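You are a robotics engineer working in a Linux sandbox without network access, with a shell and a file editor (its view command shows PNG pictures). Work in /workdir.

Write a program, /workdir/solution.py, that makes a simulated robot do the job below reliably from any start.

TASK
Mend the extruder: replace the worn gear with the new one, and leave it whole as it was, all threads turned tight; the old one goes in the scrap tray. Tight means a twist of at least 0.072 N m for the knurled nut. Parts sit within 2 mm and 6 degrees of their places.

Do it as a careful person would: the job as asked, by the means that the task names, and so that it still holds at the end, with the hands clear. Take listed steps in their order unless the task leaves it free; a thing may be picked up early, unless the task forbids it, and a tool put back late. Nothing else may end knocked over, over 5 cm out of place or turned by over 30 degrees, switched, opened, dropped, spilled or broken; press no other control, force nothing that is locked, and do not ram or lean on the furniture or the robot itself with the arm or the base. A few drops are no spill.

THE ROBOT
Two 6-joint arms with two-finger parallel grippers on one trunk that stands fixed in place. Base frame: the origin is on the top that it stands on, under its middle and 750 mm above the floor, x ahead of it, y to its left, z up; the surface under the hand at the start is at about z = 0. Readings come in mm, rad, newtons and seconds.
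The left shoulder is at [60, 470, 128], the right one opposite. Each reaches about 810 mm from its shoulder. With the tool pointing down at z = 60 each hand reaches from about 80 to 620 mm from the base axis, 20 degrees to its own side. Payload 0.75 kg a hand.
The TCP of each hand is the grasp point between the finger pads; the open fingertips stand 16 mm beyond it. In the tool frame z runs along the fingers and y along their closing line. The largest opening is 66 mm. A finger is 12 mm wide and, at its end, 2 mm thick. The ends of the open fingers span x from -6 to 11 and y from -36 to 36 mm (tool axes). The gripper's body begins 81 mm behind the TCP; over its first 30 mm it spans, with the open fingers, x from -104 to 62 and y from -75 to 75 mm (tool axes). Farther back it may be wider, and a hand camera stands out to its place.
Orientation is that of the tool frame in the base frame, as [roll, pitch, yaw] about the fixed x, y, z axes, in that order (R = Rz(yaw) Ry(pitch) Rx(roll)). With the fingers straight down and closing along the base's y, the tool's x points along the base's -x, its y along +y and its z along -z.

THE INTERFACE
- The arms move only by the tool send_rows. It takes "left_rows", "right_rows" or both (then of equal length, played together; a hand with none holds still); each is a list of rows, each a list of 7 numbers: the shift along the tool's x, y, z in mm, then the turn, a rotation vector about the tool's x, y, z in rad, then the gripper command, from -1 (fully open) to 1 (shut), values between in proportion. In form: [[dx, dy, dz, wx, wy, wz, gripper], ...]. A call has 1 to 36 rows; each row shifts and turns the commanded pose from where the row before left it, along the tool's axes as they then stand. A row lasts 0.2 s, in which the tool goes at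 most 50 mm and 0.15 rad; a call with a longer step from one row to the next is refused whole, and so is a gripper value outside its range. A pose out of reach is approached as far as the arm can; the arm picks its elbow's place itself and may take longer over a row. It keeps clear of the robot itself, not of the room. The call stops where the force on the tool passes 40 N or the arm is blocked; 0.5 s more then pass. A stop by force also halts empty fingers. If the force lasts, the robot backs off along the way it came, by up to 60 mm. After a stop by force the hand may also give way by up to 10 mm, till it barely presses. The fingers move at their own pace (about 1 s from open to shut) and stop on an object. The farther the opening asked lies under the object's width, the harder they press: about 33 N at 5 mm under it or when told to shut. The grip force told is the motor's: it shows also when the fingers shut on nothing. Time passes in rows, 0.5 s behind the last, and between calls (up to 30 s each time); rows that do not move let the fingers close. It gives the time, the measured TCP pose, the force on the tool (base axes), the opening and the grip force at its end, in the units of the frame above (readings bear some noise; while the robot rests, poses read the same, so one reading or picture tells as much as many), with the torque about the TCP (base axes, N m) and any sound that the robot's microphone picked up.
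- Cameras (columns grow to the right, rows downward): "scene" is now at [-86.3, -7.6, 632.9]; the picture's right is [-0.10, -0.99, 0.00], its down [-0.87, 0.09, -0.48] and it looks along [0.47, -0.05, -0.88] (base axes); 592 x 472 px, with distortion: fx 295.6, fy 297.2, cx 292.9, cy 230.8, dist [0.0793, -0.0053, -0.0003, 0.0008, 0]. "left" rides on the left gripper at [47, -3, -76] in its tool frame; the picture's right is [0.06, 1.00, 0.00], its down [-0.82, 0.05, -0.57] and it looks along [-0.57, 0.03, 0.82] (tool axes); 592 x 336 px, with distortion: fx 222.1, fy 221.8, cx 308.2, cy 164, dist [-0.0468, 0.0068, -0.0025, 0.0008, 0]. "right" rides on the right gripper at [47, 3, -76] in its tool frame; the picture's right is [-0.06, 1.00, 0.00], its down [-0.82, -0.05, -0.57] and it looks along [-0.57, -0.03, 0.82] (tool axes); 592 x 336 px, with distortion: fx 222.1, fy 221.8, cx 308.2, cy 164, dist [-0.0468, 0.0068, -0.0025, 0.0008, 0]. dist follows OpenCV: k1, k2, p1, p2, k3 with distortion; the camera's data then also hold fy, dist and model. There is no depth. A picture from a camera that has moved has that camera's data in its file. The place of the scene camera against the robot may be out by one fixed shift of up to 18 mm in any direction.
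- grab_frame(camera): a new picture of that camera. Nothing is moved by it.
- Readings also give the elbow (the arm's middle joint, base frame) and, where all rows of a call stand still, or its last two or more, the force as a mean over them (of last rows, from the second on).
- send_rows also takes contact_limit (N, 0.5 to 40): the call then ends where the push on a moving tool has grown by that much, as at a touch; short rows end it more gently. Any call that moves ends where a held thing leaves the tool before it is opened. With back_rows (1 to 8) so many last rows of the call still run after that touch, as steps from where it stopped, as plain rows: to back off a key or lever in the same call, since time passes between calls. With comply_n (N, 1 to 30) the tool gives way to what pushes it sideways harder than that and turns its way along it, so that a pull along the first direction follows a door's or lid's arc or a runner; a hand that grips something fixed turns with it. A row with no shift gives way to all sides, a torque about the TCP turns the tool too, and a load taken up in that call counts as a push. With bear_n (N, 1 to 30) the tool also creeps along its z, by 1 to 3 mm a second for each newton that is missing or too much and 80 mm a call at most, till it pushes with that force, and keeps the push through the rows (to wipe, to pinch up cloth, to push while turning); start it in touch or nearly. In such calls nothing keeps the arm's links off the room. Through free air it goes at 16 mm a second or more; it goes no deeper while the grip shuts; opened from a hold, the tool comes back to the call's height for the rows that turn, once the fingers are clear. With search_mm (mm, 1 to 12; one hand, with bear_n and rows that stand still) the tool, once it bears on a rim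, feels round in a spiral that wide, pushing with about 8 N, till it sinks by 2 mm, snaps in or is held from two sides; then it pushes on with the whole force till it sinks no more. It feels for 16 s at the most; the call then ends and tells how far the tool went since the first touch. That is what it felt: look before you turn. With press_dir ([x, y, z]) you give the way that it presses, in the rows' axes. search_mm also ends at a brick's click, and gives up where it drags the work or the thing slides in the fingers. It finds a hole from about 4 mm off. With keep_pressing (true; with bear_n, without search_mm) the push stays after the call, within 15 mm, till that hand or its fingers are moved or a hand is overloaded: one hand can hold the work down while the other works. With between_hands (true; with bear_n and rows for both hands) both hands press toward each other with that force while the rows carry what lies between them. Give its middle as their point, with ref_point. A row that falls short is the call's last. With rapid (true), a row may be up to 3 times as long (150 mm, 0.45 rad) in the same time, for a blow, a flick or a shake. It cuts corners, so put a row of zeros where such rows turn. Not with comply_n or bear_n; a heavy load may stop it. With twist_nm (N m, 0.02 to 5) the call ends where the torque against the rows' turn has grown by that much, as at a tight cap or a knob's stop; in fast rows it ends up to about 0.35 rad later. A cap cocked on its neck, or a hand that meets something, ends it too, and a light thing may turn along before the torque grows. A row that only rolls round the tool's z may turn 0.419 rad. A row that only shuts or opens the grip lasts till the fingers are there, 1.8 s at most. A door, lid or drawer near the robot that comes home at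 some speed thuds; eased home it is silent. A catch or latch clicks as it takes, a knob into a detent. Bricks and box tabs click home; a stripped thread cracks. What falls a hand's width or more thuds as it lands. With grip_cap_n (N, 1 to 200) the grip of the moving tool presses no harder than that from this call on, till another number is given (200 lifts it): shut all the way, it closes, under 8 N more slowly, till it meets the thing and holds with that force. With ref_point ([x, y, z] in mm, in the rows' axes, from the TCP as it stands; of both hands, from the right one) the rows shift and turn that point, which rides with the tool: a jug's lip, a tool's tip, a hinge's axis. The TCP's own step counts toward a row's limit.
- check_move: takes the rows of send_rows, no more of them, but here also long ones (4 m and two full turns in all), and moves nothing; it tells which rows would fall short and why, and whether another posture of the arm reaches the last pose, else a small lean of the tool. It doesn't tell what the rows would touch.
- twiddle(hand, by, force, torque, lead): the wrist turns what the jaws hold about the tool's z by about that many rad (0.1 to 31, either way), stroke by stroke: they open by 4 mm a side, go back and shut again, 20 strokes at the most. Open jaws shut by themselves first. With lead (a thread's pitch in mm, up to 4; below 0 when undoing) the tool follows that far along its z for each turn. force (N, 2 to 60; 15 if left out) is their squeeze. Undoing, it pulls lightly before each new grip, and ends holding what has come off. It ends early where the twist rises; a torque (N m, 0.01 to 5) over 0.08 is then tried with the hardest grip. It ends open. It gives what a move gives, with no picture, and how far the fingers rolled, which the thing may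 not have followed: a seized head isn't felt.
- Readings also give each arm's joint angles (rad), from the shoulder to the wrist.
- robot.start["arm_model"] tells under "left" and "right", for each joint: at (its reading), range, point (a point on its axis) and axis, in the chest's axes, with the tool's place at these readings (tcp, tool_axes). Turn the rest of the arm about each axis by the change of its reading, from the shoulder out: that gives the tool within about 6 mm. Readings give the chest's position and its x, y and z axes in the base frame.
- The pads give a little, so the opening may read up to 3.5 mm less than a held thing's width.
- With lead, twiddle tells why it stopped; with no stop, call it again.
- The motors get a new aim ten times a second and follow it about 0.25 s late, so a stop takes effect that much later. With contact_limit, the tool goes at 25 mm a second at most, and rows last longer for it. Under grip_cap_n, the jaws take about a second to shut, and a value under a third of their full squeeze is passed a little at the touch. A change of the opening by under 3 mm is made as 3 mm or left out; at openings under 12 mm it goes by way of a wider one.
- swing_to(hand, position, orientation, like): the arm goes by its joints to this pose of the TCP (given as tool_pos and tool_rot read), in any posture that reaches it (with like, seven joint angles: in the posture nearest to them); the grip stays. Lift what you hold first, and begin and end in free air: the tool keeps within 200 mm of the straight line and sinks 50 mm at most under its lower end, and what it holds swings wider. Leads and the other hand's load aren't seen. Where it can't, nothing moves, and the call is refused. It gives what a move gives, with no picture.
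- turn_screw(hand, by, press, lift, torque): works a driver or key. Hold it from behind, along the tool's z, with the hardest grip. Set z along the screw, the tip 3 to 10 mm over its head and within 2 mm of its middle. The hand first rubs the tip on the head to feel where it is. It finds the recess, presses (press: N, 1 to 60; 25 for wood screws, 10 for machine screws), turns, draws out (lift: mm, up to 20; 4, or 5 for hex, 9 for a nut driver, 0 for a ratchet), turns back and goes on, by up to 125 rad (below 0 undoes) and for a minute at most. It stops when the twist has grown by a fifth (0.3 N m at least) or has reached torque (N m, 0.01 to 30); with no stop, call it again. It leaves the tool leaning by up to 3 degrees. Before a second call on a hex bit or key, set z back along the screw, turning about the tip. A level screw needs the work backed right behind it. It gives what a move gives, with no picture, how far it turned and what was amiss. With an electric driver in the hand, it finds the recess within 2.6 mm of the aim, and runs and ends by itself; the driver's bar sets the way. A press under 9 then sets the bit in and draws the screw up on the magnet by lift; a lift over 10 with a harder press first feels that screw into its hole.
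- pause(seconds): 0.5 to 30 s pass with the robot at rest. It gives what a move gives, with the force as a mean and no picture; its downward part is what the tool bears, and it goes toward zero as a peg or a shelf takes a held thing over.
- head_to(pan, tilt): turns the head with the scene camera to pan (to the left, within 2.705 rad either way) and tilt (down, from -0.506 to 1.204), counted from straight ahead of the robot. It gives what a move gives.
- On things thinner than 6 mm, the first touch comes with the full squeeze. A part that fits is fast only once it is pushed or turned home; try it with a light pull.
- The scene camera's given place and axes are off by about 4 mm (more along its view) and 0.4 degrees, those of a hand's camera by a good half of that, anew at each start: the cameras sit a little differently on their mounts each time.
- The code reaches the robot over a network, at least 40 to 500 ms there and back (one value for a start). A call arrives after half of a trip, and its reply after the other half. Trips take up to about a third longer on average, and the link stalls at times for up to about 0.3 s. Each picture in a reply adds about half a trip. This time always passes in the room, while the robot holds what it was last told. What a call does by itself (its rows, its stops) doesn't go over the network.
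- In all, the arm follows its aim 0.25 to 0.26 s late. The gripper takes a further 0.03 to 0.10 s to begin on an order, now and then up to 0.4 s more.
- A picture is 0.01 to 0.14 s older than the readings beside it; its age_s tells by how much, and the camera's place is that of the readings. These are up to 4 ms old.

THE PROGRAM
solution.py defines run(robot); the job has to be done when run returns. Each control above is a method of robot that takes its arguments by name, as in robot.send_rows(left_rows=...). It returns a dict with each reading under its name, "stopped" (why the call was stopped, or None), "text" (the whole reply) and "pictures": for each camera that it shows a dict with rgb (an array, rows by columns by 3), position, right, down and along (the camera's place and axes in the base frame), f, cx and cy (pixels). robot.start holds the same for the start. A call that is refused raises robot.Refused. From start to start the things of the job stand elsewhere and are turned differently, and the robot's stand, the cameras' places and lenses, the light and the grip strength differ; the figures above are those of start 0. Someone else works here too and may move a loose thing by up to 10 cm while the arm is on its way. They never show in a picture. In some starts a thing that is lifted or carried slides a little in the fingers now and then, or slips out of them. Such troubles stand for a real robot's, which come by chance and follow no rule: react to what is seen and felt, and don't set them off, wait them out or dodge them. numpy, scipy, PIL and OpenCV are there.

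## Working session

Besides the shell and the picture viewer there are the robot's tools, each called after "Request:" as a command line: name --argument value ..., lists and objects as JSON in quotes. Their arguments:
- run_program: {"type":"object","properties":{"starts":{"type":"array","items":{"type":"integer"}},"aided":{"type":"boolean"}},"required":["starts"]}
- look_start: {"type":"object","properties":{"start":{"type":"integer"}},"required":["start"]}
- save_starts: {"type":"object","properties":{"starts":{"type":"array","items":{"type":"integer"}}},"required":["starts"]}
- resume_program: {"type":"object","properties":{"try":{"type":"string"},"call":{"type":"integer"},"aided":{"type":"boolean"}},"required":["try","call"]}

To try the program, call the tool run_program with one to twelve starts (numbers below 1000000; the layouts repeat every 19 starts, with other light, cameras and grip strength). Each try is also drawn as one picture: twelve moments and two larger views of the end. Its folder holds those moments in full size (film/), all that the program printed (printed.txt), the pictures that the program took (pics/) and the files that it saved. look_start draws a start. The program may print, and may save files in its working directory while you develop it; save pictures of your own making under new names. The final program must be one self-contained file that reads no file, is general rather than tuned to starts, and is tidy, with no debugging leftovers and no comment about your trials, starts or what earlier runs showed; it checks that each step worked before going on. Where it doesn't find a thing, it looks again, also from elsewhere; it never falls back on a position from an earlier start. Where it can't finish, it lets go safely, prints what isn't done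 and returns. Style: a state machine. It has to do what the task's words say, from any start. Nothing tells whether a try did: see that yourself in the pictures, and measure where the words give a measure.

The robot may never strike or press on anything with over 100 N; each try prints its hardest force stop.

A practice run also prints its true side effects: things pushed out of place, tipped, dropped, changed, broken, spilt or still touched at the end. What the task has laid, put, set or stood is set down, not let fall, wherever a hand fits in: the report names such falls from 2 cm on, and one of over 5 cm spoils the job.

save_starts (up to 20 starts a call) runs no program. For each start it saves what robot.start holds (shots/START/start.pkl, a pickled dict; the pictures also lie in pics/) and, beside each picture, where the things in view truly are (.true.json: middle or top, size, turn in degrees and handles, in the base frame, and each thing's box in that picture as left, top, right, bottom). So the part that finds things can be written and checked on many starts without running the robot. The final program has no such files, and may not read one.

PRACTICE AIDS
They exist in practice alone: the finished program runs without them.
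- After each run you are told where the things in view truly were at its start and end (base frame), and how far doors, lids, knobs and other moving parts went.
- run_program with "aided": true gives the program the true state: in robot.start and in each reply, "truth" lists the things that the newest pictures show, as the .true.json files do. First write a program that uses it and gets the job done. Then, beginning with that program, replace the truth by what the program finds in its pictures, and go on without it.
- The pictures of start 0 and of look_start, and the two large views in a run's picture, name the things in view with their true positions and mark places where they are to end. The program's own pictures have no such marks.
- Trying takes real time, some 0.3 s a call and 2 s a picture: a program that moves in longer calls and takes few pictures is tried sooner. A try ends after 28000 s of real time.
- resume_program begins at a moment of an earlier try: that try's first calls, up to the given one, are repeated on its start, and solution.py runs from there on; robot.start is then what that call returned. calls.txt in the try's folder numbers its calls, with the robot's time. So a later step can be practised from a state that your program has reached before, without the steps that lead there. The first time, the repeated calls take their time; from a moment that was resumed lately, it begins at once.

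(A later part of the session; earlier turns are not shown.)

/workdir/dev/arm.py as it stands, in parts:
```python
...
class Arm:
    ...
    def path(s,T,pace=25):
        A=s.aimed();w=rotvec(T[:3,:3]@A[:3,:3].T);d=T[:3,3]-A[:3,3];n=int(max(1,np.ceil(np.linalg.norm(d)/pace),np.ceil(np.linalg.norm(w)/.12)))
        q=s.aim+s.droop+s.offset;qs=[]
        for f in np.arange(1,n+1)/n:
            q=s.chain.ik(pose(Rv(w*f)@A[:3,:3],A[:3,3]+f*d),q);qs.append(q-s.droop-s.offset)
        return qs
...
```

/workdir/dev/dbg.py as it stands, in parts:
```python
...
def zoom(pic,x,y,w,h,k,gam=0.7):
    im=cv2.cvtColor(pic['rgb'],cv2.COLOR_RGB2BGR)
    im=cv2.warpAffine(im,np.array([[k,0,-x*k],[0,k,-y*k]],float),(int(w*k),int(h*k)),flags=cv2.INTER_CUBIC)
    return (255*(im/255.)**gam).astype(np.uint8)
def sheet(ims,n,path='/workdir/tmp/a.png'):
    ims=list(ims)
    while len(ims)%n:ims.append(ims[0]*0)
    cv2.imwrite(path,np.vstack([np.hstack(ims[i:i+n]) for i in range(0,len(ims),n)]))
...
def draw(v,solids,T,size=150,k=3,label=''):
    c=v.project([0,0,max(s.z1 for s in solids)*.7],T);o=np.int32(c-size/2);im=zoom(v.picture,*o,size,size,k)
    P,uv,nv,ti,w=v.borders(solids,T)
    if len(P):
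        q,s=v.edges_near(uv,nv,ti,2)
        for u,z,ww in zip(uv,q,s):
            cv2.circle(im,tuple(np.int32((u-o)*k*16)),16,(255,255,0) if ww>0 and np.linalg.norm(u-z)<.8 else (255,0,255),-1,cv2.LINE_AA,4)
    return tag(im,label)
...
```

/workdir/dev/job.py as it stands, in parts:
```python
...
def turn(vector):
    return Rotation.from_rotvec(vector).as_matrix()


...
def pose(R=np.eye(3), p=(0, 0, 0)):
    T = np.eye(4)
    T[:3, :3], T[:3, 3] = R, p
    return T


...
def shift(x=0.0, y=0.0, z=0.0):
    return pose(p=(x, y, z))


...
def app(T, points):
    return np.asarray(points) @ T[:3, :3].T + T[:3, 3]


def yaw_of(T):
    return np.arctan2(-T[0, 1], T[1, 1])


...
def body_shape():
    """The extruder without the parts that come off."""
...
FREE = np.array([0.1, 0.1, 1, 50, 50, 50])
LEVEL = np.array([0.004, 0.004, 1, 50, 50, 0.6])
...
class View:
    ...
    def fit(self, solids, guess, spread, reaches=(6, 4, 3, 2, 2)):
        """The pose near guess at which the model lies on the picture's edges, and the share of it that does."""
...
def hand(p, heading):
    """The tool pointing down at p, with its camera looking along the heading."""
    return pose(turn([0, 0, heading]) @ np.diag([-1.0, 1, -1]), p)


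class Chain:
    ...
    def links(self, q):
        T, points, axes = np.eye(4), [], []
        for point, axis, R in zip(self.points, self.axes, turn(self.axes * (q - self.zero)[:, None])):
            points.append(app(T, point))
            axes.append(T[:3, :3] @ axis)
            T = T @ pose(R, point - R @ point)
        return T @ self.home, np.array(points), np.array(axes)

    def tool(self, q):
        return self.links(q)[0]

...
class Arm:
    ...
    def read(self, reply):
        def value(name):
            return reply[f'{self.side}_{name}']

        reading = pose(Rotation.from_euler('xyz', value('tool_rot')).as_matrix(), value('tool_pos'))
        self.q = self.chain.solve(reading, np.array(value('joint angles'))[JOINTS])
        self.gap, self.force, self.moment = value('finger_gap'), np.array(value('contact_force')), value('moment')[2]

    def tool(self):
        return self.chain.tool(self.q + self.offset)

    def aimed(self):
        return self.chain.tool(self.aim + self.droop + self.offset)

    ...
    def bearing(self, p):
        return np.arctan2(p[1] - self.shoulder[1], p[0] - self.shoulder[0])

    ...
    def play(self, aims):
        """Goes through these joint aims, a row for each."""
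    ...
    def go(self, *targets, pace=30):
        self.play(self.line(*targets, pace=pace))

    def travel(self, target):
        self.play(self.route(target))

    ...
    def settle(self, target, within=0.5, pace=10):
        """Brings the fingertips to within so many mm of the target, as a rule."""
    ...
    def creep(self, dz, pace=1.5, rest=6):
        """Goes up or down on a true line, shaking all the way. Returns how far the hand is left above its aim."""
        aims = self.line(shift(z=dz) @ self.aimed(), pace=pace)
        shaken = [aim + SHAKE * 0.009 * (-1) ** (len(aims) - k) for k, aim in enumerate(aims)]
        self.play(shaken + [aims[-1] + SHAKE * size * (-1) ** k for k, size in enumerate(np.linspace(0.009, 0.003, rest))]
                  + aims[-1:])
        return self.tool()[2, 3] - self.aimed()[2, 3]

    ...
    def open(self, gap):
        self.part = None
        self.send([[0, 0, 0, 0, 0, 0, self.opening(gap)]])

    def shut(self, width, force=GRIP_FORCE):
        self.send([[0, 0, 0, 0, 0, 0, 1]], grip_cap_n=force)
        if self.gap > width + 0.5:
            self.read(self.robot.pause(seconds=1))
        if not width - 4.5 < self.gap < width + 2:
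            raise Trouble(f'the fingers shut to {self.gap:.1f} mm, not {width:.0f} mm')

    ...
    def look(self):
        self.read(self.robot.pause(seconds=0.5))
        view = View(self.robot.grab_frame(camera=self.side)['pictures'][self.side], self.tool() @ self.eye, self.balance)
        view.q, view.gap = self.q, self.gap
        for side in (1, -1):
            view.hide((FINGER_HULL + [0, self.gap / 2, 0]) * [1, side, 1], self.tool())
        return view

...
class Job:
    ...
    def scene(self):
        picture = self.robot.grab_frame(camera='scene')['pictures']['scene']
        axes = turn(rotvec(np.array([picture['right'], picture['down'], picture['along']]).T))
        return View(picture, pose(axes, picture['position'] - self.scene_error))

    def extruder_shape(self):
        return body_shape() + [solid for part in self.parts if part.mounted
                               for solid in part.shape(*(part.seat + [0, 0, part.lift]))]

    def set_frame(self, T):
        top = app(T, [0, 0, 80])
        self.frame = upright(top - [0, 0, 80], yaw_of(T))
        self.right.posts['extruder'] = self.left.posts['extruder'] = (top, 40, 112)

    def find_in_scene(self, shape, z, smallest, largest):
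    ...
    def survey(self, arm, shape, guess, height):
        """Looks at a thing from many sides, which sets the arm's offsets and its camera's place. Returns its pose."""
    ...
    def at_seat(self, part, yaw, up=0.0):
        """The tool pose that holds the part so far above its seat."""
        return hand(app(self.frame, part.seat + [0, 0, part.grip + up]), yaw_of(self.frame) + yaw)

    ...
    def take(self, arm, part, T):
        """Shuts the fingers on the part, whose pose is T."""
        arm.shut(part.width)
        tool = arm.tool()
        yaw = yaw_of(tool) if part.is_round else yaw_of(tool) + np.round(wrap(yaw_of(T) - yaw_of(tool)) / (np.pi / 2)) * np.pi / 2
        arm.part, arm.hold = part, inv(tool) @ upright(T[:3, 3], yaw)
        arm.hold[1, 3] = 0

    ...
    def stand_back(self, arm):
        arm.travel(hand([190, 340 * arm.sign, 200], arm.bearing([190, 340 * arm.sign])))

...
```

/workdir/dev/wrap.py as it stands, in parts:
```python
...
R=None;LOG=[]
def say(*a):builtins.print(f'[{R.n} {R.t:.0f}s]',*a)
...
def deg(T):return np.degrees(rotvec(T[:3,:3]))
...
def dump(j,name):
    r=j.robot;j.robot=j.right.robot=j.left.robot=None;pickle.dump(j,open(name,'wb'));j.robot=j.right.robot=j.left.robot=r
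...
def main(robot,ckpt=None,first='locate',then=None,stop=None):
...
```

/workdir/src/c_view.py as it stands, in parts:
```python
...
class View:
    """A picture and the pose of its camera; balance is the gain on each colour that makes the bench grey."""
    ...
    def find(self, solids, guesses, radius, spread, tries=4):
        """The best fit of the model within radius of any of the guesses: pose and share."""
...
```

View /workdir/tmp/a.png

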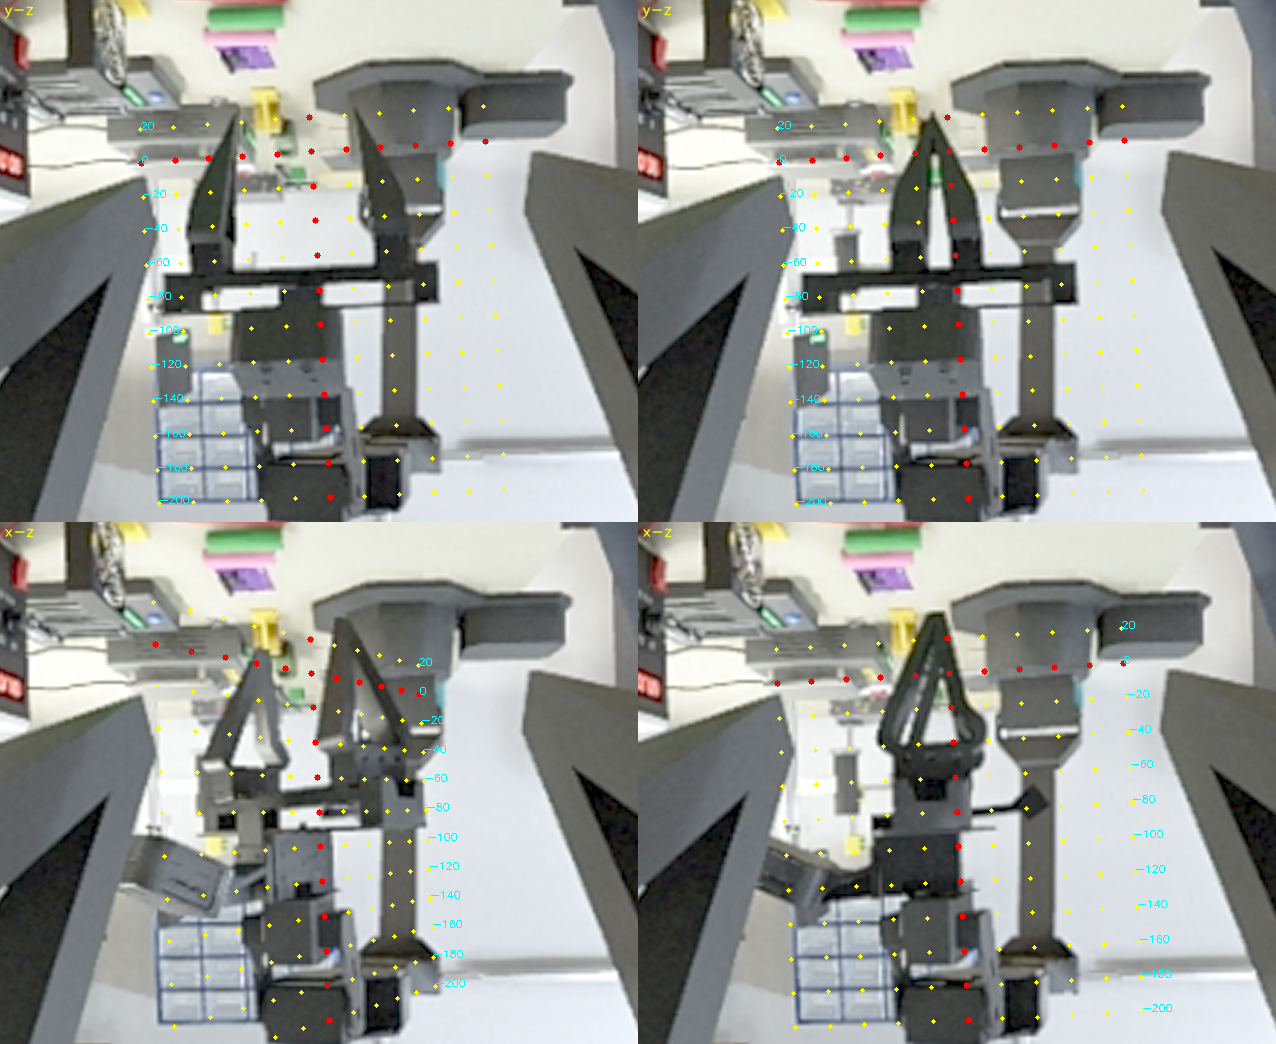

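```bash
cd /workdir
cat > dev/p_hold.py <<'E'
import wrap as W
from wrap import *
KP=np.array([43,265,227,10.4,37.1,10.4])
def lean(p,h,phi,tip=np.array([7,0,16])):
    T=hand([0,0,0],h)@pose(turn([0,-phi,0]));T[:3,3]=p-T[:3,:3]@tip;return T
def load(a,p,F):
    T,pts,ax=a.chain.links(a.q+a.offset)
    return np.cross(ax,p-pts)@F/1000/KP
def rep(j,a,t):
    say(t,'tip',app(a.tool(),[7,0,16]),'F',a.force,'q',np.degrees(a.q),'dq',1000*(a.aim-a.q),'gap',a.gap)
def left_in(j,phi=np.radians(70),psi=0.0):
    a=j.left;r=j.right
    c=j.frame[:3,3];h=a.bearing(c)+psi;d=np.array([np.cos(h),np.sin(h),0])
    a.open(0)
    a.travel(hand([150,60,170],h))
    a.go(lean(c-70*d+[0,0,130],h,np.radians(30)));rep(j,a,'look')
    v=a.look();T,sh=v.find(j.extruder_shape(),[j.frame],30,FREE);say('left sees',T[:3,3],deg(T),sh,'right',j.frame[:3,3])
    c=app(T,[0,0,53.3])
    a.go(lean(c-40*d+[0,0,40],h,phi));rep(j,a,'near')
    v=a.look();T2,sh=v.find(j.extruder_shape(),[T],12,FREE);say('left sees',app(T2,[0,0,53.3]),deg(T2),sh,'before',c)
    a.settle(lean(c-15*d+[0,0,14],h,phi),1.5);rep(j,a,'over')
    v=a.look();T2,sh=v.find(j.extruder_shape(),[T],12,FREE);say('left sees',app(T2,[0,0,53.3]),deg(T2),sh,'before',c)
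    a.c=c;a.d=d;a.h=h
    j.scene().fit(body_shape(),j.frame,LEVEL)
    dump(j,f'ck_{W.R.n}_over.pkl')
E
cat > solution.py <<'E'
import sys;sys.path.insert(0,'/workdir/dev')
from p_hold import *
def run(robot): W.main(robot,ckpt='016_start0/ck_176_surveyed.pkl',first=None,then=left_in)
E
```

```text
(no output)
```

Request:
resume_program --try "016_start0" --call 176 --aided true

```text
start 0: the program ran to its end; ended at 420 s after 15 calls; force stops 0; side effects: none; picture: runs/018_start0/film.png
truly, at the start (base frame, mm): extruder middle [163.0, -225.0, 46.0], turned -91.0 degrees; extruder cover middle [163.0, -225.0, 77.0], turned -91.0 degrees; new gear middle [226.0, 12.0, 13.0], turned -88.0 degrees; knurled nut middle [148.0, -209.0, 89.0], turned -91.0 degrees; knurled nut middle [178.0, -240.0, 89.0], turned -91.0 degrees; scrap top [205.0, 134.0, 4.0], turned -99.0 degrees; leaflet middle [376.0, -265.0, 169.0], turned -90.0 degrees; soldering iron middle [325.0, -490.0, 39.0], turned -90.0 degrees; cell charger test button middle [330.0, 390.0, 25.0], slid to -0.0 (shut 0.0, open 3.0); cell charger middle [400.0, 390.0, 17.0], turned -90.0 degrees; iron rest middle [300.0, -490.0, 24.0], turned -90.0 degrees; soldering iron cord middle [306.0, -428.0, 6.0]; reflow hot plate start button middle [252.0, 525.0, 28.0], slid to -0.0 (shut 0.0, open 3.0); rough bracket middle [220.0, 470.0, 21.0], turned -90.0 degrees; tip cleaner middle [440.0, -600.0, 20.0], turned -90.0 degrees; bench power supply volts dial middle [399.0, 222.0, 75.0], turned to 0.0 degrees (shut 0.0, open 180.0)
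truly, at the end (base frame, mm): extruder middle [163.0, -225.0, 46.0], turned -92.0 degrees; extruder cover middle [42.0, -260.0, 5.0], turned 15.0 degrees; knurled nut middle [124.0, -102.0, 7.0], turned 126.0 degrees; knurled nut middle [43.0, -181.0, 7.0], turned 20.0 degrees; worn gear middle [163.0, -225.0, 63.0], turned -92.0 degrees; spares tray middle [228.0, -43.0, 5.0], turned -88.0 degrees; leaflet middle [376.0, -265.0, 169.0], turned -90.0 degrees; soldering iron cord middle [306.0, -428.0, 6.0]; soldering iron middle [325.0, -490.0, 39.0], turned -90.0 degrees; iron rest middle [300.0, -490.0, 24.0], turned -90.0 degrees; fume extractor power switch middle [430.0, -280.0, 28.0], turned to -7.0 degrees (shut -7.0, open 7.0); spent carbon filter middle [461.0, -230.0, 138.0], turned -90.0 degrees; scrap tray middle [205.0, 134.0, 10.0], turned -99.0 degrees; insert press knob middle [416.0, -20.0, 230.0], slid to -0.0 (shut 0.0, open 75.0); heat insert press power switch middle [540.0, -60.0, 81.0], turned to -7.0 degrees (shut -7.0, open 7.0); tip cleaner middle [440.0, -600.0, 20.0], turned -90.0 degrees
truly, parts that move: cell charger test button slides from 0 (shut) to 3 (open) mm: -0 at the start, -0 to -0 on the way, -0 at the end; reflow hot plate start button slides from 0 (shut) to 3 (open) mm: -0 at the start, -0 to -0 on the way, -0 at the end; bench power supply volts dial turns from 0 (shut) to 180 (open) degrees: 0 at the start, 0 to 0 on the way, 0 at the end; test fan turns from 0 (shut) to 360 (open) degrees: 0 at the start, 0 to 0 on the way, 0 at the end; bench power supply output button slides from 0 (shut) to 3 (open) mm: -0 at the start, -0 to -0 on the way, -0 at the end; insert press knob slides from 0 (shut) to 75 (open) mm: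 -0 at the start, -0 to -0 on the way, -0 at the end; heat insert press power switch turns from -7 (shut) to 7 (open) degrees: -7 at the start, -7 to -7 on the way, -7 at the end; fume extractor power switch turns from -7 (shut) to 7 (open) degrees: -7 at the start, -7 to -7 on the way, -7 at the end
[179 399s] look tip [ 169.11 -153.35  115.21] F [-0.2  6.7  0.2] q [80.81 39.97 52.67 -1.89 60.34 -1.57] dq [  5.98  -5.61 -26.99  22.73   0.7   -1.09] gap 0.0
[181 400s]  find v0 0.84 at [ 168.54 -226.29    0.84] -92.0 moved [-5.29  4.06  1.41]
[181 400s] left sees [ 168.54 -226.29    0.84] [ -0.38  -1.15 -92.01] 0.841897233201581 right [ 173.17 -228.99   -0.59]
[182 403s] near tip [ 169.51 -183.79   87.63] F [ 1.  -0.7  1.6] q [ 81.01  34.39  90.5    1.55 -12.39  -4.68] dq [ 12.06  -6.45   4.91  -1.11 -22.15  21.39] gap 0.0
[184 404s]  find v1 0.47 at [ 169.29 -211.9     0.68] -94.8 moved [ 1.71 13.2  -0.15]
[184 404s] left sees [ 169.49 -211.78   53.98] [ -0.28   0.05 -94.85] 0.47058823529411764 before [ 168.1  -225.38   54.13]
[188 419s]  settle 4 [-0.04 -0.72 -2.51] [ 0.21  0.17 -0.15]
[188 419s] over tip [ 165.64 -211.27   65.62] F [ 1.  -0.8 -1.6] q [ 81.61  41.19  83.38   0.45 -13.2   -2.41] dq [  6.66 -33.38   2.24  10.4  -11.47  10.15] gap 0.0
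[190 420s]  find v2 0.73 at [ 171.45 -232.33    0.03] -92.9 moved [ 3.63 -7.68 -0.79]
[190 420s] left sees [ 171.49 -232.51   53.33] [  0.11   0.19 -92.92] 0.7307692307692307 before [ 168.1  -225.38   54.13]
```

```bash
cd /workdir; cat > tmp/l.py <<'E'
import sys;sys.path.insert(0,'/workdir/dev')
from dbg import *
L=pickle.load(open(sys.argv[1]+'/log.pkl','rb'))
ims=[]
for i in map(int,sys.argv[2:]):
    e=L[i];v=View(e['picture'],e['camera'],e['balance']);v.hidden=e['hidden']
    f=max(e['fits'],key=lambda f:f[4])
    im=zoom(v.picture,0,0,592,336,1.0 if v.size[1]==336 else .712)
    ims.append(np.hstack([im,draw(v,f[0],f[3],168,2,f'{i} {f[4]:.2f}')]))
sheet(ims,1)
E
python tmp/l.py runs/018_start0 0 1 2
```

```text
(no output)
```

View /workdir/tmp/a.png

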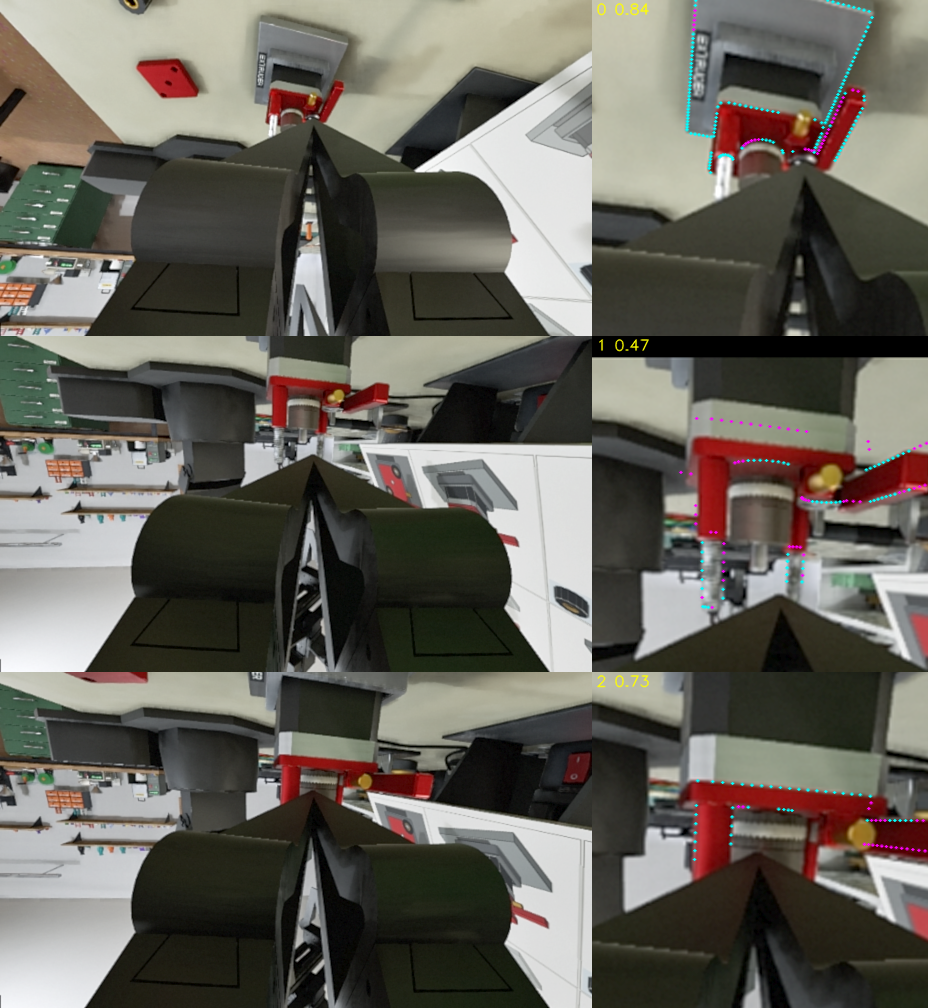

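```bash
cd /workdir; ls runs/018_start0/*.pkl; cat >> dev/p_hold.py <<'E'
def press(j,a,N0,N1,rows=6):
    d=load(a,a.tip,np.array([0,0,-1.0]))
    a.play([a.rest+d*n for n in np.linspace(N0,N1,rows+1)[1:]]+[a.rest+d*N1]*2);rep(j,a,('press',N1))
def pull(j):
    a=j.left;r=j.right;part=j.worn
    for k in range(5):
        lag=a.creep(-4,2)
        if lag>5:break
    a.tip=app(a.tool(),[7,0,16]);a.rest=a.q-a.droop;rep(j,a,'touch')
    press(j,a,3,10);a.look().fit(body_shape(),j.frame,LEVEL)
    yaw=np.radians(45)
    r.open(part.width+12)
    r.travel(j.at_seat(part,yaw,45));v=r.look()
    T,sh=v.find(j.extruder_shape(),[j.frame],12,LEVEL);j.set_frame(T)
    target=j.at_seat(part,yaw,-1)@shift(x=-1.5)
    r.settle(shift(z=27)@target,1.5);r.settle(target,0.8,5)
    j.take(r,part,j.frame@shift(*part.seat));r.shut(18,200)
    a.read(W.R.last);rep(j,a,'gripped')
    dump(j,f'ck_{W.R.n}_gripped.pkl')
    press(j,a,10,20);press(j,a,20,30)
    z0=r.tool()[2,3]
    for k in range(14):
        r.creep(3,1.5,2);a.read(W.R.last);j.robot.grab_frame(camera='right')
        say('   left',app(a.tool(),[7,0,16]),a.force,'gap',r.gap,tr('extruder','worn gear'))
        if r.tool()[2,3]>z0+8:break
    j.scene().fit(body_shape(),j.frame,LEVEL)
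E
cat > solution.py <<'E'
import sys;sys.path.insert(0,'/workdir/dev')
from p_hold import *
def run(robot): W.main(robot,ckpt='018_start0/ck_191_over.pkl',first=None,then=pull)
E
```

```text
runs/018_start0/ck_176_end.pkl
runs/018_start0/ck_191_over.pkl
runs/018_start0/log.pkl
```

Request:
resume_program --try "018_start0" --call 191 --aided true

```text
start 0: the program ran to its end; ended at 470 s after 27 calls; force stops 0; side effects: ex motor is still touched; ex gear worn is still touched; picture: runs/019_start0/film.png
truly, at the start (base frame, mm): extruder middle [163.0, -225.0, 46.0], turned -91.0 degrees; extruder cover middle [163.0, -225.0, 77.0], turned -91.0 degrees; new gear middle [226.0, 12.0, 13.0], turned -88.0 degrees; knurled nut middle [148.0, -209.0, 89.0], turned -91.0 degrees; knurled nut middle [178.0, -240.0, 89.0], turned -91.0 degrees; scrap top [205.0, 134.0, 4.0], turned -99.0 degrees; leaflet middle [376.0, -265.0, 169.0], turned -90.0 degrees; soldering iron middle [325.0, -490.0, 39.0], turned -90.0 degrees; cell charger test button middle [330.0, 390.0, 25.0], slid to -0.0 (shut 0.0, open 3.0); cell charger middle [400.0, 390.0, 17.0], turned -90.0 degrees; iron rest middle [300.0, -490.0, 24.0], turned -90.0 degrees; soldering iron cord middle [306.0, -428.0, 6.0]; reflow hot plate start button middle [252.0, 525.0, 28.0], slid to -0.0 (shut 0.0, open 3.0); rough bracket middle [220.0, 470.0, 21.0], turned -90.0 degrees; tip cleaner middle [440.0, -600.0, 20.0], turned -90.0 degrees; bench power supply volts dial middle [399.0, 222.0, 75.0], turned to 0.0 degrees (shut 0.0, open 180.0)
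truly, at the end (base frame, mm): extruder middle [163.0, -225.0, 46.0], turned -92.0 degrees; extruder cover middle [42.0, -260.0, 5.0], turned 15.0 degrees; knurled nut middle [124.0, -102.0, 7.0], turned 126.0 degrees; knurled nut middle [43.0, -181.0, 7.0], turned 20.0 degrees; worn gear middle [163.0, -225.0, 75.0], turned -93.0 degrees; spares tray middle [228.0, -43.0, 5.0], turned -88.0 degrees; leaflet middle [376.0, -265.0, 169.0], turned -90.0 degrees; soldering iron cord middle [306.0, -428.0, 6.0]; fume extractor power switch middle [430.0, -280.0, 28.0], turned to -7.0 degrees (shut -7.0, open 7.0); soldering iron middle [325.0, -490.0, 39.0], turned -90.0 degrees; spent carbon filter middle [461.0, -230.0, 138.0], turned -90.0 degrees; iron rest middle [300.0, -490.0, 24.0], turned -90.0 degrees; scrap tray middle [205.0, 134.0, 10.0], turned -99.0 degrees; insert press knob middle [416.0, -20.0, 230.0], slid to -0.0 (shut 0.0, open 75.0); heat insert press power switch middle [540.0, -60.0, 81.0], turned to -7.0 degrees (shut -7.0, open 7.0); test fan middle [319.0, 190.0, 42.0], turned to 0.0 degrees (shut 0.0, open 360.0)
truly, parts that move: cell charger test button slides from 0 (shut) to 3 (open) mm: -0 at the start, -0 to -0 on the way, -0 at the end; reflow hot plate start button slides from 0 (shut) to 3 (open) mm: -0 at the start, -0 to -0 on the way, -0 at the end; bench power supply volts dial turns from 0 (shut) to 180 (open) degrees: 0 at the start, 0 to 0 on the way, 0 at the end; test fan turns from 0 (shut) to 360 (open) degrees: 0 at the start, 0 to 0 on the way, 0 at the end; bench power supply output button slides from 0 (shut) to 3 (open) mm: -0 at the start, -0 to -0 on the way, -0 at the end; insert press knob slides from 0 (shut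) to 75 (open) mm: -0 at the start, -0 to -0 on the way, -0 at the end; heat insert press power switch turns from -7 (shut) to 7 (open) degrees: -7 at the start, -7 to -7 on the way, -7 at the end; fume extractor power switch turns from -7 (shut) to 7 (open) degrees: -7 at the start, -7 to -7 on the way, -7 at the end
[192 423s]  creep -4 lag [ 1.28 -0.63  5.11] z 79.8 F [ 0.4 -2.4 -0.2]
[192 423s] touch tip [ 167.04 -211.69   67.83] F [ 0.4 -2.4 -0.2] q [ 81.62  41.13  83.41   1.91 -13.71  -3.86] dq [  6.53 -24.63   2.59 -15.81 -11.14  36.24] gap 0.0
[193 425s] ('press', 10) tip [ 168.2  -206.61   57.34] F [ 1.6 -2.1  6.5] q [ 81.62  41.17  83.89   4.6  -11.92  -5.94] dq [  6.29  -5.51  11.55 -41.35  12.69  53.41] gap 0.0
[199 433s]  find v1 0.77 at [ 172.17 -228.71    0.01] -92.3 moved [-0.54  0.35  0.6 ]
[201 441s]  settle 2 [ 0.38 -0.2  -0.66] [ 0.1  -0.09  0.17]
[205 456s]  settle 4 [-0.28 -0.87  0.14] [-0.1   0.02  0.16]
[206 457s]  shut 17.0
[207 458s]  shut 17.0
[207 458s] gripped tip [ 166.24 -206.3    57.29] F [-0.4 -0.4  6.3] q [ 81.72  41.04  83.96   3.84 -11.61  -5.77] dq [  4.47  -3.26  10.3  -28.19   7.21  50.5 ] gap 0.0
[208 460s] ('press', 20) tip [ 167.08 -204.05   57.28] F [ 0.4  1.5 18.3] q [81.72 40.55 83.94  6.3  -9.89 -7.69] dq [  4.47  31.3   30.45 -67.36  32.03  83.87] gap 0.0
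[209 462s] ('press', 30) tip [ 166.17 -203.82   57.27] F [-1.2 -0.9 29.8] q [81.66 40.38 83.48  4.73 -8.22 -6.62] dq [  5.57  60.26  58.39 -37.08  56.88  61.72] gap 0.0
[210 464s]  creep 3 lag [ 0.29  0.24 -2.78] z 79.3 F [ 0.6  2.6 -4.6]
[211 464s]    left [ 165.68 -203.84   57.27] [ 0.   0.5 30.1] gap 17.0 [('extruder', [163.0, -225.0, 46.0], -92.0, 0), ('worn gear', [163.0, -225.0, 63.0], -93.0, 0)]
[212 466s]  creep 3 lag [ 0.34  0.31 -2.53] z 82.6 F [ 1.4  1.2 -2.4]
[213 466s]    left [ 165.68 -203.73   57.26] [-1.3 -0.3 29.9] gap 17.0 [('extruder', [163.0, -225.0, 46.0], -92.0, 0), ('worn gear', [163.0, -225.0, 67.0], -92.0, 0)]
[214 468s]  creep 3 lag [ 0.47 -0.11 -1.34] z 86.8 F [ 1.   1.6 -2.5]
[215 468s]    left [ 165.77 -203.63   57.26] [-1.1 -0.9 29.6] gap 17.0 [('extruder', [163.0, -225.0, 46.0], -92.0, 0), ('worn gear', [163.0, -225.0, 71.0], -93.0, 0)]
[216 470s]  creep 3 lag [ 0.36  0.06 -0.23] z 90.9 F [ 0.9  0.9 -0.2]
[217 470s]    left [ 165.86 -203.62   57.25] [-0.4  0.1 30. ] gap 17.0 [('extruder', [163.0, -225.0, 46.0], -92.0, 0), ('worn gear', [163.0, -225.0, 75.0], -93.0, 0)]
```

```bash
cd /workdir; cat >> dev/p_hold.py <<'E'
def slowpull(j):
    a=j.left;r=j.right
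    press(j,a,10,20)
    def step(dz):
        r.go(shift(z=dz)@r.aimed(),pace=.5);j.robot.grab_frame(camera='right')
        say('aim',round(r.aimed()[2,3],1),'z',round(r.tool()[2,3],2),'F',r.force,tr('worn gear'))
    z0=r.tool()[2,3]
    for rep_ in range(2):
        for k in range(20):
            step(1)
            if r.tool()[2,3]>z0+7:break
        for k in range(20):
            step(-1.5)
            if r.force[2]>25:break
        step(r.tool()[2,3]-r.aimed()[2,3])
E
cat > solution.py <<'E'
import sys;sys.path.insert(0,'/workdir/dev')
from p_hold import *
def run(robot): W.main(robot,ckpt='019_start0/ck_207_gripped.pkl',first=None,then=slowpull)
E
```

```text
(no output)
```

Request:
resume_program --try "019_start0" --call 207 --aided true

```text
start 0: the program ran to its end; ended at 563 s after 141 calls; force stops 0; side effects: ex motor is still touched; ex gear worn is still touched; picture: runs/020_start0/film.png
truly, at the start (base frame, mm): extruder middle [163.0, -225.0, 46.0], turned -91.0 degrees; extruder cover middle [163.0, -225.0, 77.0], turned -91.0 degrees; new gear middle [226.0, 12.0, 13.0], turned -88.0 degrees; knurled nut middle [148.0, -209.0, 89.0], turned -91.0 degrees; knurled nut middle [178.0, -240.0, 89.0], turned -91.0 degrees; scrap top [205.0, 134.0, 4.0], turned -99.0 degrees; leaflet middle [376.0, -265.0, 169.0], turned -90.0 degrees; soldering iron middle [325.0, -490.0, 39.0], turned -90.0 degrees; cell charger test button middle [330.0, 390.0, 25.0], slid to -0.0 (shut 0.0, open 3.0); cell charger middle [400.0, 390.0, 17.0], turned -90.0 degrees; iron rest middle [300.0, -490.0, 24.0], turned -90.0 degrees; soldering iron cord middle [306.0, -428.0, 6.0]; reflow hot plate start button middle [252.0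, 525.0, 28.0], slid to -0.0 (shut 0.0, open 3.0); rough bracket middle [220.0, 470.0, 21.0], turned -90.0 degrees; tip cleaner middle [440.0, -600.0, 20.0], turned -90.0 degrees; bench power supply volts dial middle [399.0, 222.0, 75.0], turned to 0.0 degrees (shut 0.0, open 180.0)
truly, at the end (base frame, mm): extruder middle [163.0, -225.0, 46.0], turned -92.0 degrees; extruder cover middle [42.0, -260.0, 5.0], turned 15.0 degrees; knurled nut middle [124.0, -102.0, 7.0], turned 126.0 degrees; knurled nut middle [43.0, -181.0, 7.0], turned 20.0 degrees; worn gear middle [163.0, -225.0, 65.0], turned -91.0 degrees; spares tray middle [228.0, -43.0, 5.0], turned -88.0 degrees; leaflet middle [376.0, -265.0, 169.0], turned -90.0 degrees; soldering iron cord middle [306.0, -428.0, 6.0]; fume extractor power switch middle [430.0, -280.0, 28.0], turned to -7.0 degrees (shut -7.0, open 7.0); soldering iron middle [325.0, -490.0, 39.0], turned -90.0 degrees; spent carbon filter middle [461.0, -230.0, 138.0], turned -90.0 degrees; iron rest middle [300.0, -490.0, 24.0], turned -90.0 degrees; scrap tray middle [205.0, 134.0, 10.0], turned -99.0 degrees; insert press knob middle [416.0, -20.0, 230.0], slid to -0.0 (shut 0.0, open 75.0); heat insert press power switch middle [540.0, -60.0, 81.0], turned to -7.0 degrees (shut -7.0, open 7.0); test fan middle [319.0, 190.0, 42.0], turned to 0.0 degrees (shut 0.0, open 360.0)
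truly, parts that move: cell charger test button slides from 0 (shut) to 3 (open) mm: -0 at the start, -0 to -0 on the way, -0 at the end; reflow hot plate start button slides from 0 (shut) to 3 (open) mm: -0 at the start, -0 to -0 on the way, -0 at the end; bench power supply volts dial turns from 0 (shut) to 180 (open) degrees: 0 at the start, 0 to 0 on the way, 0 at the end; fume extractor power switch turns from -7 (shut) to 7 (open) degrees: -7 at the start, -7 to -7 on the way, -7 at the end; insert press knob slides from 0 (shut) to 75 (open) mm: -0 at the start, -0 to -0 on the way, -0 at the end; heat insert press power switch turns from -7 (shut) to 7 (open) degrees: -7 at the start, -7 to -7 on the way, -7 at the end; test fan turns from 0 (shut) to 360 (open) degrees: 0 at the start, 0 to 0 on the way, 0 at the end
.0, 72.0], -91.0, 1)]
[298 524s] aim 84.1 z 80.52 F [ 0.9  2.5 -3.5] [('worn gear', [163.0, -225.0, 74.0], -91.0, 1)]
[300 525s] aim 85.1 z 81.62 F [ 0.9  4.4 -3.7] [('worn gear', [163.0, -225.0, 75.0], -91.0, 1)]
[302 526s] aim 86.1 z 82.32 F [ 1.3  2.7 -2.7] [('worn gear', [163.0, -225.0, 75.0], -91.0, 1)]
[304 528s] aim 87.1 z 83.62 F [ 1.1  1.8 -3.2] [('worn gear', [163.0, -225.0, 77.0], -91.0, 1)]
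[306 529s] aim 88.1 z 85.12 F [ 1.   1.7 -3.8] [('worn gear', [163.0, -225.0, 78.0], -91.0, 1)]
[308 530s] aim 89.1 z 86.45 F [-0.3  1.7 -2.3] [('worn gear', [163.0, -225.0, 79.0], -91.0, 1)]
[310 531s] aim 87.6 z 86.52 F [ 1.1  1.8 -1.6] [('worn gear', [163.0, -225.0, 79.0], -91.0, 1)]
[312 533s] aim 86.1 z 86.75 F [1.8 0.9 0.3] [('worn gear', [163.0, -224.0, 80.0], -91.0, 1)]
[314 534s] aim 84.6 z 86.45 F [1.2 0.3 1.5] [('worn gear', [163.0, -224.0, 79.0], -91.0, 1)]
[316 536s] aim 83.1 z 85.93 F [0.5 1.  1. ] [('worn gear', [163.0, -224.0, 79.0], -91.0, 1)]
[318 537s] aim 81.6 z 84.25 F [ 1.1 -0.6  2. ] [('worn gear', [163.0, -224.0, 77.0], -91.0, 1)]
[320 539s] aim 80.1 z 83.98 F [ 0.8 -0.7  1.7] [('worn gear', [163.0, -224.0, 77.0], -91.0, 1)]
[322 540s] aim 78.6 z 82.44 F [-1.  -1.1  1.4] [('worn gear', [163.0, -224.0, 75.0], -91.0, 1)]
[324 542s] aim 77.1 z 80.84 F [0.  0.8 1.8] [('worn gear', [163.0, -224.0, 74.0], -91.0, 1)]
[326 543s] aim 75.6 z 78.96 F [ 0.2 -0.8  1.5] [('worn gear', [163.0, -225.0, 72.0], -91.0, 1)]
[328 544s] aim 74.1 z 76.99 F [ 0.2 -0.2  1.5] [('worn gear', [163.0, -224.0, 70.0], -91.0, 1)]
[330 546s] aim 72.6 z 76.22 F [0.5 1.2 2. ] [('worn gear', [163.0, -224.0, 69.0], -91.0, 1)]
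[332 547s] aim 71.1 z 74.9 F [-0.3 -1.5  1.3] [('worn gear', [163.0, -224.0, 68.0], -91.0, 1)]
[334 549s] aim 69.6 z 73.9 F [-0.5  0.9  1.5] [('worn gear', [163.0, -224.0, 67.0], -91.0, 1)]
[336 550s] aim 68.1 z 71.82 F [-1.2  0.8  1.6] [('worn gear', [163.0, -224.0, 65.0], -91.0, 1)]
[338 552s] aim 66.6 z 71.35 F [-1.3 -0.5  5.3] [('worn gear', [163.0, -224.0, 64.0], -91.0, 1)]
[340 553s] aim 65.1 z 71.05 F [-2.2 -2.4 13.5] [('worn gear', [163.0, -224.0, 64.0], -91.0, 1)]
[342 554s] aim 63.6 z 71.05 F [-2.3 -4.8 16.9] [('worn gear', [163.0, -224.0, 64.0], -91.0, 1)]
[344 556s] aim 62.1 z 70.95 F [-3.6 -7.1 22.8] [('worn gear', [163.0, -224.0, 64.0], -91.0, 1)]
[346 557s] aim 60.6 z 70.85 F [-4.8 -8.1 25.2] [('worn gear', [163.0, -224.0, 64.0], -91.0, 1)]
[348 562s] aim 70.8 z 71.9 F [ 0.7  1.2 -3.2] [('worn gear', [163.0, -225.0, 65.0], -91.0, 0)]
```

```bash
cd /workdir; cut -c1-150 runs/020_start0/printed.txt | sed 's/worn gear//' | head -48
```

```text
[208 460s] ('press', 20) tip [ 167.34 -204.35   57.37] F [-0.2  1.6 18.7] q [81.67 40.59 83.8   5.83 -9.72 -7.28] dq [  5.35  30.66  32.84 -59.18  29.
[210 461s] aim 80.1 z 79.18 F [ 2.1  2.7 -2.2] [('', [163.0, -225.0, 63.0], -92.0, 0)]
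[212 462s] aim 81.1 z 79.15 F [ 2.2  3.1 -5.1] [('', [163.0, -225.0, 63.0], -92.0, 0)]
[214 464s] aim 82.1 z 79.15 F [ 1.3  2.6 -6. ] [('', [163.0, -225.0, 63.0], -92.0, 0)]
[216 465s] aim 83.1 z 79.15 F [ 2.5  4.6 -9.4] [('', [163.0, -225.0, 63.0], -92.0, 0)]
[218 466s] aim 84.1 z 81.16 F [ 2.6  2.4 -1.2] [('', [163.0, -225.0, 65.0], -92.0, 0)]
[220 467s] aim 85.1 z 81.53 F [ 2.3  4.1 -4.2] [('', [163.0, -225.0, 66.0], -92.0, 0)]
[222 469s] aim 86.1 z 82.72 F [ 1.9  2.4 -3.3] [('', [163.0, -225.0, 67.0], -92.0, 0)]
[224 470s] aim 87.1 z 82.99 F [ 1.   2.  -3.7] [('', [163.0, -225.0, 67.0], -92.0, 0)]
[226 471s] aim 88.1 z 84.6 F [ 2.2  2.9 -3.6] [('', [163.0, -225.0, 69.0], -92.0, 0)]
[228 472s] aim 89.1 z 85.5 F [ 1.7  2.6 -5.1] [('', [163.0, -225.0, 70.0], -92.0, 0)]
[230 474s] aim 90.1 z 86.4 F [ 2.7  2.1 -3.8] [('', [163.0, -225.0, 71.0], -92.0, 0)]
[232 475s] aim 88.6 z 86.7 F [ 1.1  1.7 -1.7] [('', [163.0, -225.0, 71.0], -92.0, 0)]
[234 477s] aim 87.1 z 86.91 F [ 1.3 -0.2 -0.6] [('', [163.0, -225.0, 71.0], -92.0, 0)]
[236 478s] aim 85.6 z 86.51 F [ 1.  -0.1  1.9] [('', [163.0, -224.0, 71.0], -92.0, 0)]
[238 480s] aim 84.1 z 85.95 F [ 1.  -1.   1.7] [('', [163.0, -224.0, 70.0], -92.0, 0)]
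[240 481s] aim 82.6 z 84.85 F [ 0.9 -0.9  2.4] [('', [163.0, -224.0, 69.0], -92.0, 0)]
[242 482s] aim 81.1 z 83.77 F [-0.1 -2.6  1.9] [('', [163.0, -224.0, 68.0], -92.0, 0)]
[244 484s] aim 79.6 z 83.07 F [-0.3 -0.8  1. ] [('', [163.0, -224.0, 67.0], -92.0, 0)]
[246 485s] aim 78.1 z 81.75 F [-0.2 -1.3  1.8] [('', [163.0, -224.0, 66.0], -92.0, 0)]
[248 487s] aim 76.6 z 80.44 F [-0.1 -1.8  5.8] [('', [163.0, -224.0, 64.0], -92.0, 0)]
[250 488s] aim 75.1 z 80.19 F [-1.1 -2.8 11.2] [('', [163.0, -224.0, 64.0], -92.0, 0)]
[252 490s] aim 73.6 z 80.1 F [-1.  -2.9 14.9] [('', [163.0, -224.0, 64.0], -92.0, 0)]
[254 491s] aim 72.1 z 79.51 F [-1.9 -4.2 14.4] [('', [163.0, -224.0, 64.0], -92.0, 1)]
[256 492s] aim 70.6 z 78.06 F [-2.1 -5.6 15.5] [('', [163.0, -224.0, 64.0], -92.0, 1)]
[258 494s] aim 69.1 z 77.38 F [-3.5 -4.3 15. ] [('', [163.0, -224.0, 64.0], -92.0, 1)]
[260 495s] aim 67.6 z 74.9 F [-2.4 -5.2 15.6] [('', [163.0, -224.0, 64.0], -92.0, 1)]
[262 497s] aim 66.1 z 74.18 F [-1.9 -4.1 15.4] [('', [163.0, -224.0, 64.0], -92.0, 1)]
[264 498s] aim 64.6 z 73.67 F [-1.3 -4.7 15.8] [('', [163.0, -224.0, 64.0], -92.0, 1)]
[266 500s] aim 63.1 z 71.45 F [-3.3 -4.2 16.8] [('', [163.0, -224.0, 64.0], -91.0, 1)]
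[268 501s] aim 61.6 z 71.35 F [-4.  -5.4 20.8] [('', [163.0, -224.0, 64.0], -91.0, 1)]
[270 502s] aim 60.1 z 71.06 F [-4.4 -5.3 23.5] [('', [163.0, -224.0, 64.0], -91.0, 1)]
[272 508s] aim 71.1 z 71.65 F [-0.1  3.2 -3.5] [('', [163.0, -225.0, 65.0], -91.0, 1)]
[274 509s] aim 72.1 z 72.7 F [ 0.3  1.  -2.2] [('', [163.0, -225.0, 66.0], -91.0, 1)]
[276 510s] aim 73.1 z 73.1 F [ 0.4  2.  -2.9] [('', [163.0, -225.0, 66.0], -91.0, 1)]
[278 511s] aim 74.1 z 73.89 F [ 0.   2.5 -3.4] [('', [163.0, -225.0, 67.0], -91.0, 1)]
[280 513s] aim 75.1 z 74.73 F [-0.8  0.1 -2.9] [('', [163.0, -225.0, 68.0], -91.0, 1)]
[282 514s] aim 76.1 z 75.23 F [ 0.5  2.2 -3.3] [('', [163.0, -225.0, 68.0], -91.0, 1)]
[284 515s] aim 77.1 z 76.13 F [ 2.1  4.4 -5.4] [('', [163.0, -225.0, 69.0], -91.0, 1)]
[286 516s] aim 78.1 z 76.33 F [ 2.9  3.9 -4.1] [('', [163.0, -225.0, 69.0], -91.0, 1)]
[288 518s] aim 79.1 z 76.52 F [ 1.5  3.6 -4.6] [('', [163.0, -225.0, 70.0], -91.0, 1)]
[290 519s] aim 80.1 z 76.93 F [ 2.4  3.6 -4.8] [('', [163.0, -225.0, 70.0], -91.0, 1)]
[292 520s] aim 81.1 z 77.31 F [ 1.8  3.1 -3.7] [('', [163.0, -225.0, 71.0], -91.0, 1)]
[294 521s] aim 82.1 z 78.94 F [ 2.   4.  -4.8] [('', [163.0, -225.0, 72.0], -91.0, 1)]
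[296 522s] aim 83.1 z 79.24 F [ 0.6  3.7 -5. ] [('', [163.0, -225.0, 72.0], -91.0, 1)]
[298 524s] aim 84.1 z 80.52 F [ 0.9  2.5 -3.5] [('', [163.0, -225.0, 74.0], -91.0, 1)]
[300 525s] aim 85.1 z 81.62 F [ 0.9  4.4 -3.7] [('', [163.0, -225.0, 75.0], -91.0, 1)]
[302 526s] aim 86.1 z 82.32 F [ 1.3  2.7 -2.7] [('', [163.0, -225.0, 75.0], -91.0, 1)]
```

```bash
cd /workdir
cat >> dev/p_hold.py <<'E'
def stats(j):
    a=j.left;r=j.right;part=j.worn
    j.stand_back(r)
    j.scrap = j.survey(a, SCRAP_SHAPE, j.find_in_scene(SCRAP_SHAPE, 15, 5000, 14000), 20)
    c=j.frame[:3,3];h=yaw_of(j.frame)+np.radians(190-180);d=np.array([np.cos(h),np.sin(h),0]);phi=np.radians(70)
    a.open(0)
    a.travel(hand([150,60,170],h))
    a.go(lean(c-70*d+[0,0,130],h,np.radians(30)))
    v=a.look();T,sh=v.find(j.extruder_shape(),[j.frame],30,FREE);c=app(T,[0,0,53.3])
    a.go(lean(c-40*d+[0,0,40],h,phi))
    a.settle(lean(c-13*d+[0,0,10],h,phi),2.5);rep(j,a,'over');a.look().fit(j.extruder_shape(),T,FREE)
    a.creep(-16,3);rep(j,a,'touch')
    a.tip=app(a.tool(),[7,0,16]);a.rest=a.q-a.droop
    press(j,a,3,20);a.look().fit(j.extruder_shape(),T,FREE)
    yaw=np.radians(45)
    r.open(part.width+12)
    r.travel(j.at_seat(part,yaw,45));v=r.look()
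    T,sh=v.find(j.extruder_shape(),[j.frame],12,LEVEL);j.set_frame(T)
    target=j.at_seat(part,yaw,-1)@shift(x=-1.5)
    r.settle(shift(z=27)@target,1.5);r.settle(target,1,5)
    r.shut(18,200);say('RES grip',W.R.last['right_finger_force'])
    dump(j,f'ck_{W.R.n}_gripped.pkl')
    def ramp_(sign,top,step,tag,moved):
        rest=r.q-r.droop;d=load(r,app(r.tool(),[0,0,16]),np.array([0,0,sign]));z0=r.tool()[2,3];out=[]
        for n in np.arange(4,top,step):
            r.play([rest+d*n]);out.append((float(n),round(float(r.force[2]),1),round(float(r.tool()[2,3]-z0),2)))
            if 'microphone' in W.R.last['text'] or 'click' in W.R.last['text']:say('RES text',W.R.last['text'][-200:])
            if abs(r.tool()[2,3]-z0)>moved:break
        j.robot.grab_frame(camera='right');say('RES',tag,out,tr('worn gear','extruder'))
        r.play([r.q-r.droop])
    ramp_(1,30,1,'pull',3)
    r.creep(-5);r.open(28);r.creep(14,3)
    r.open(11)
    r.settle(j.at_seat(part,yaw,12)@shift(x=-3.5),.8,5);r.creep(-6);dump(j,f'ck_{W.R.n}_ontop.pkl')
    ramp_(-1,38,2,'push',3)
    r.creep(5,2);r.open(30);r.settle(target,1,5);r.shut(18,200)
    ramp_(1,30,1,'pull2',3)
E
cat > solution.py <<'E'
import sys;sys.path.insert(0,'/workdir/dev')
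from p_hold import *
def run(robot): W.main(robot,stop='take_off_gear',then=stats)
E
```

```text
(no output)
```

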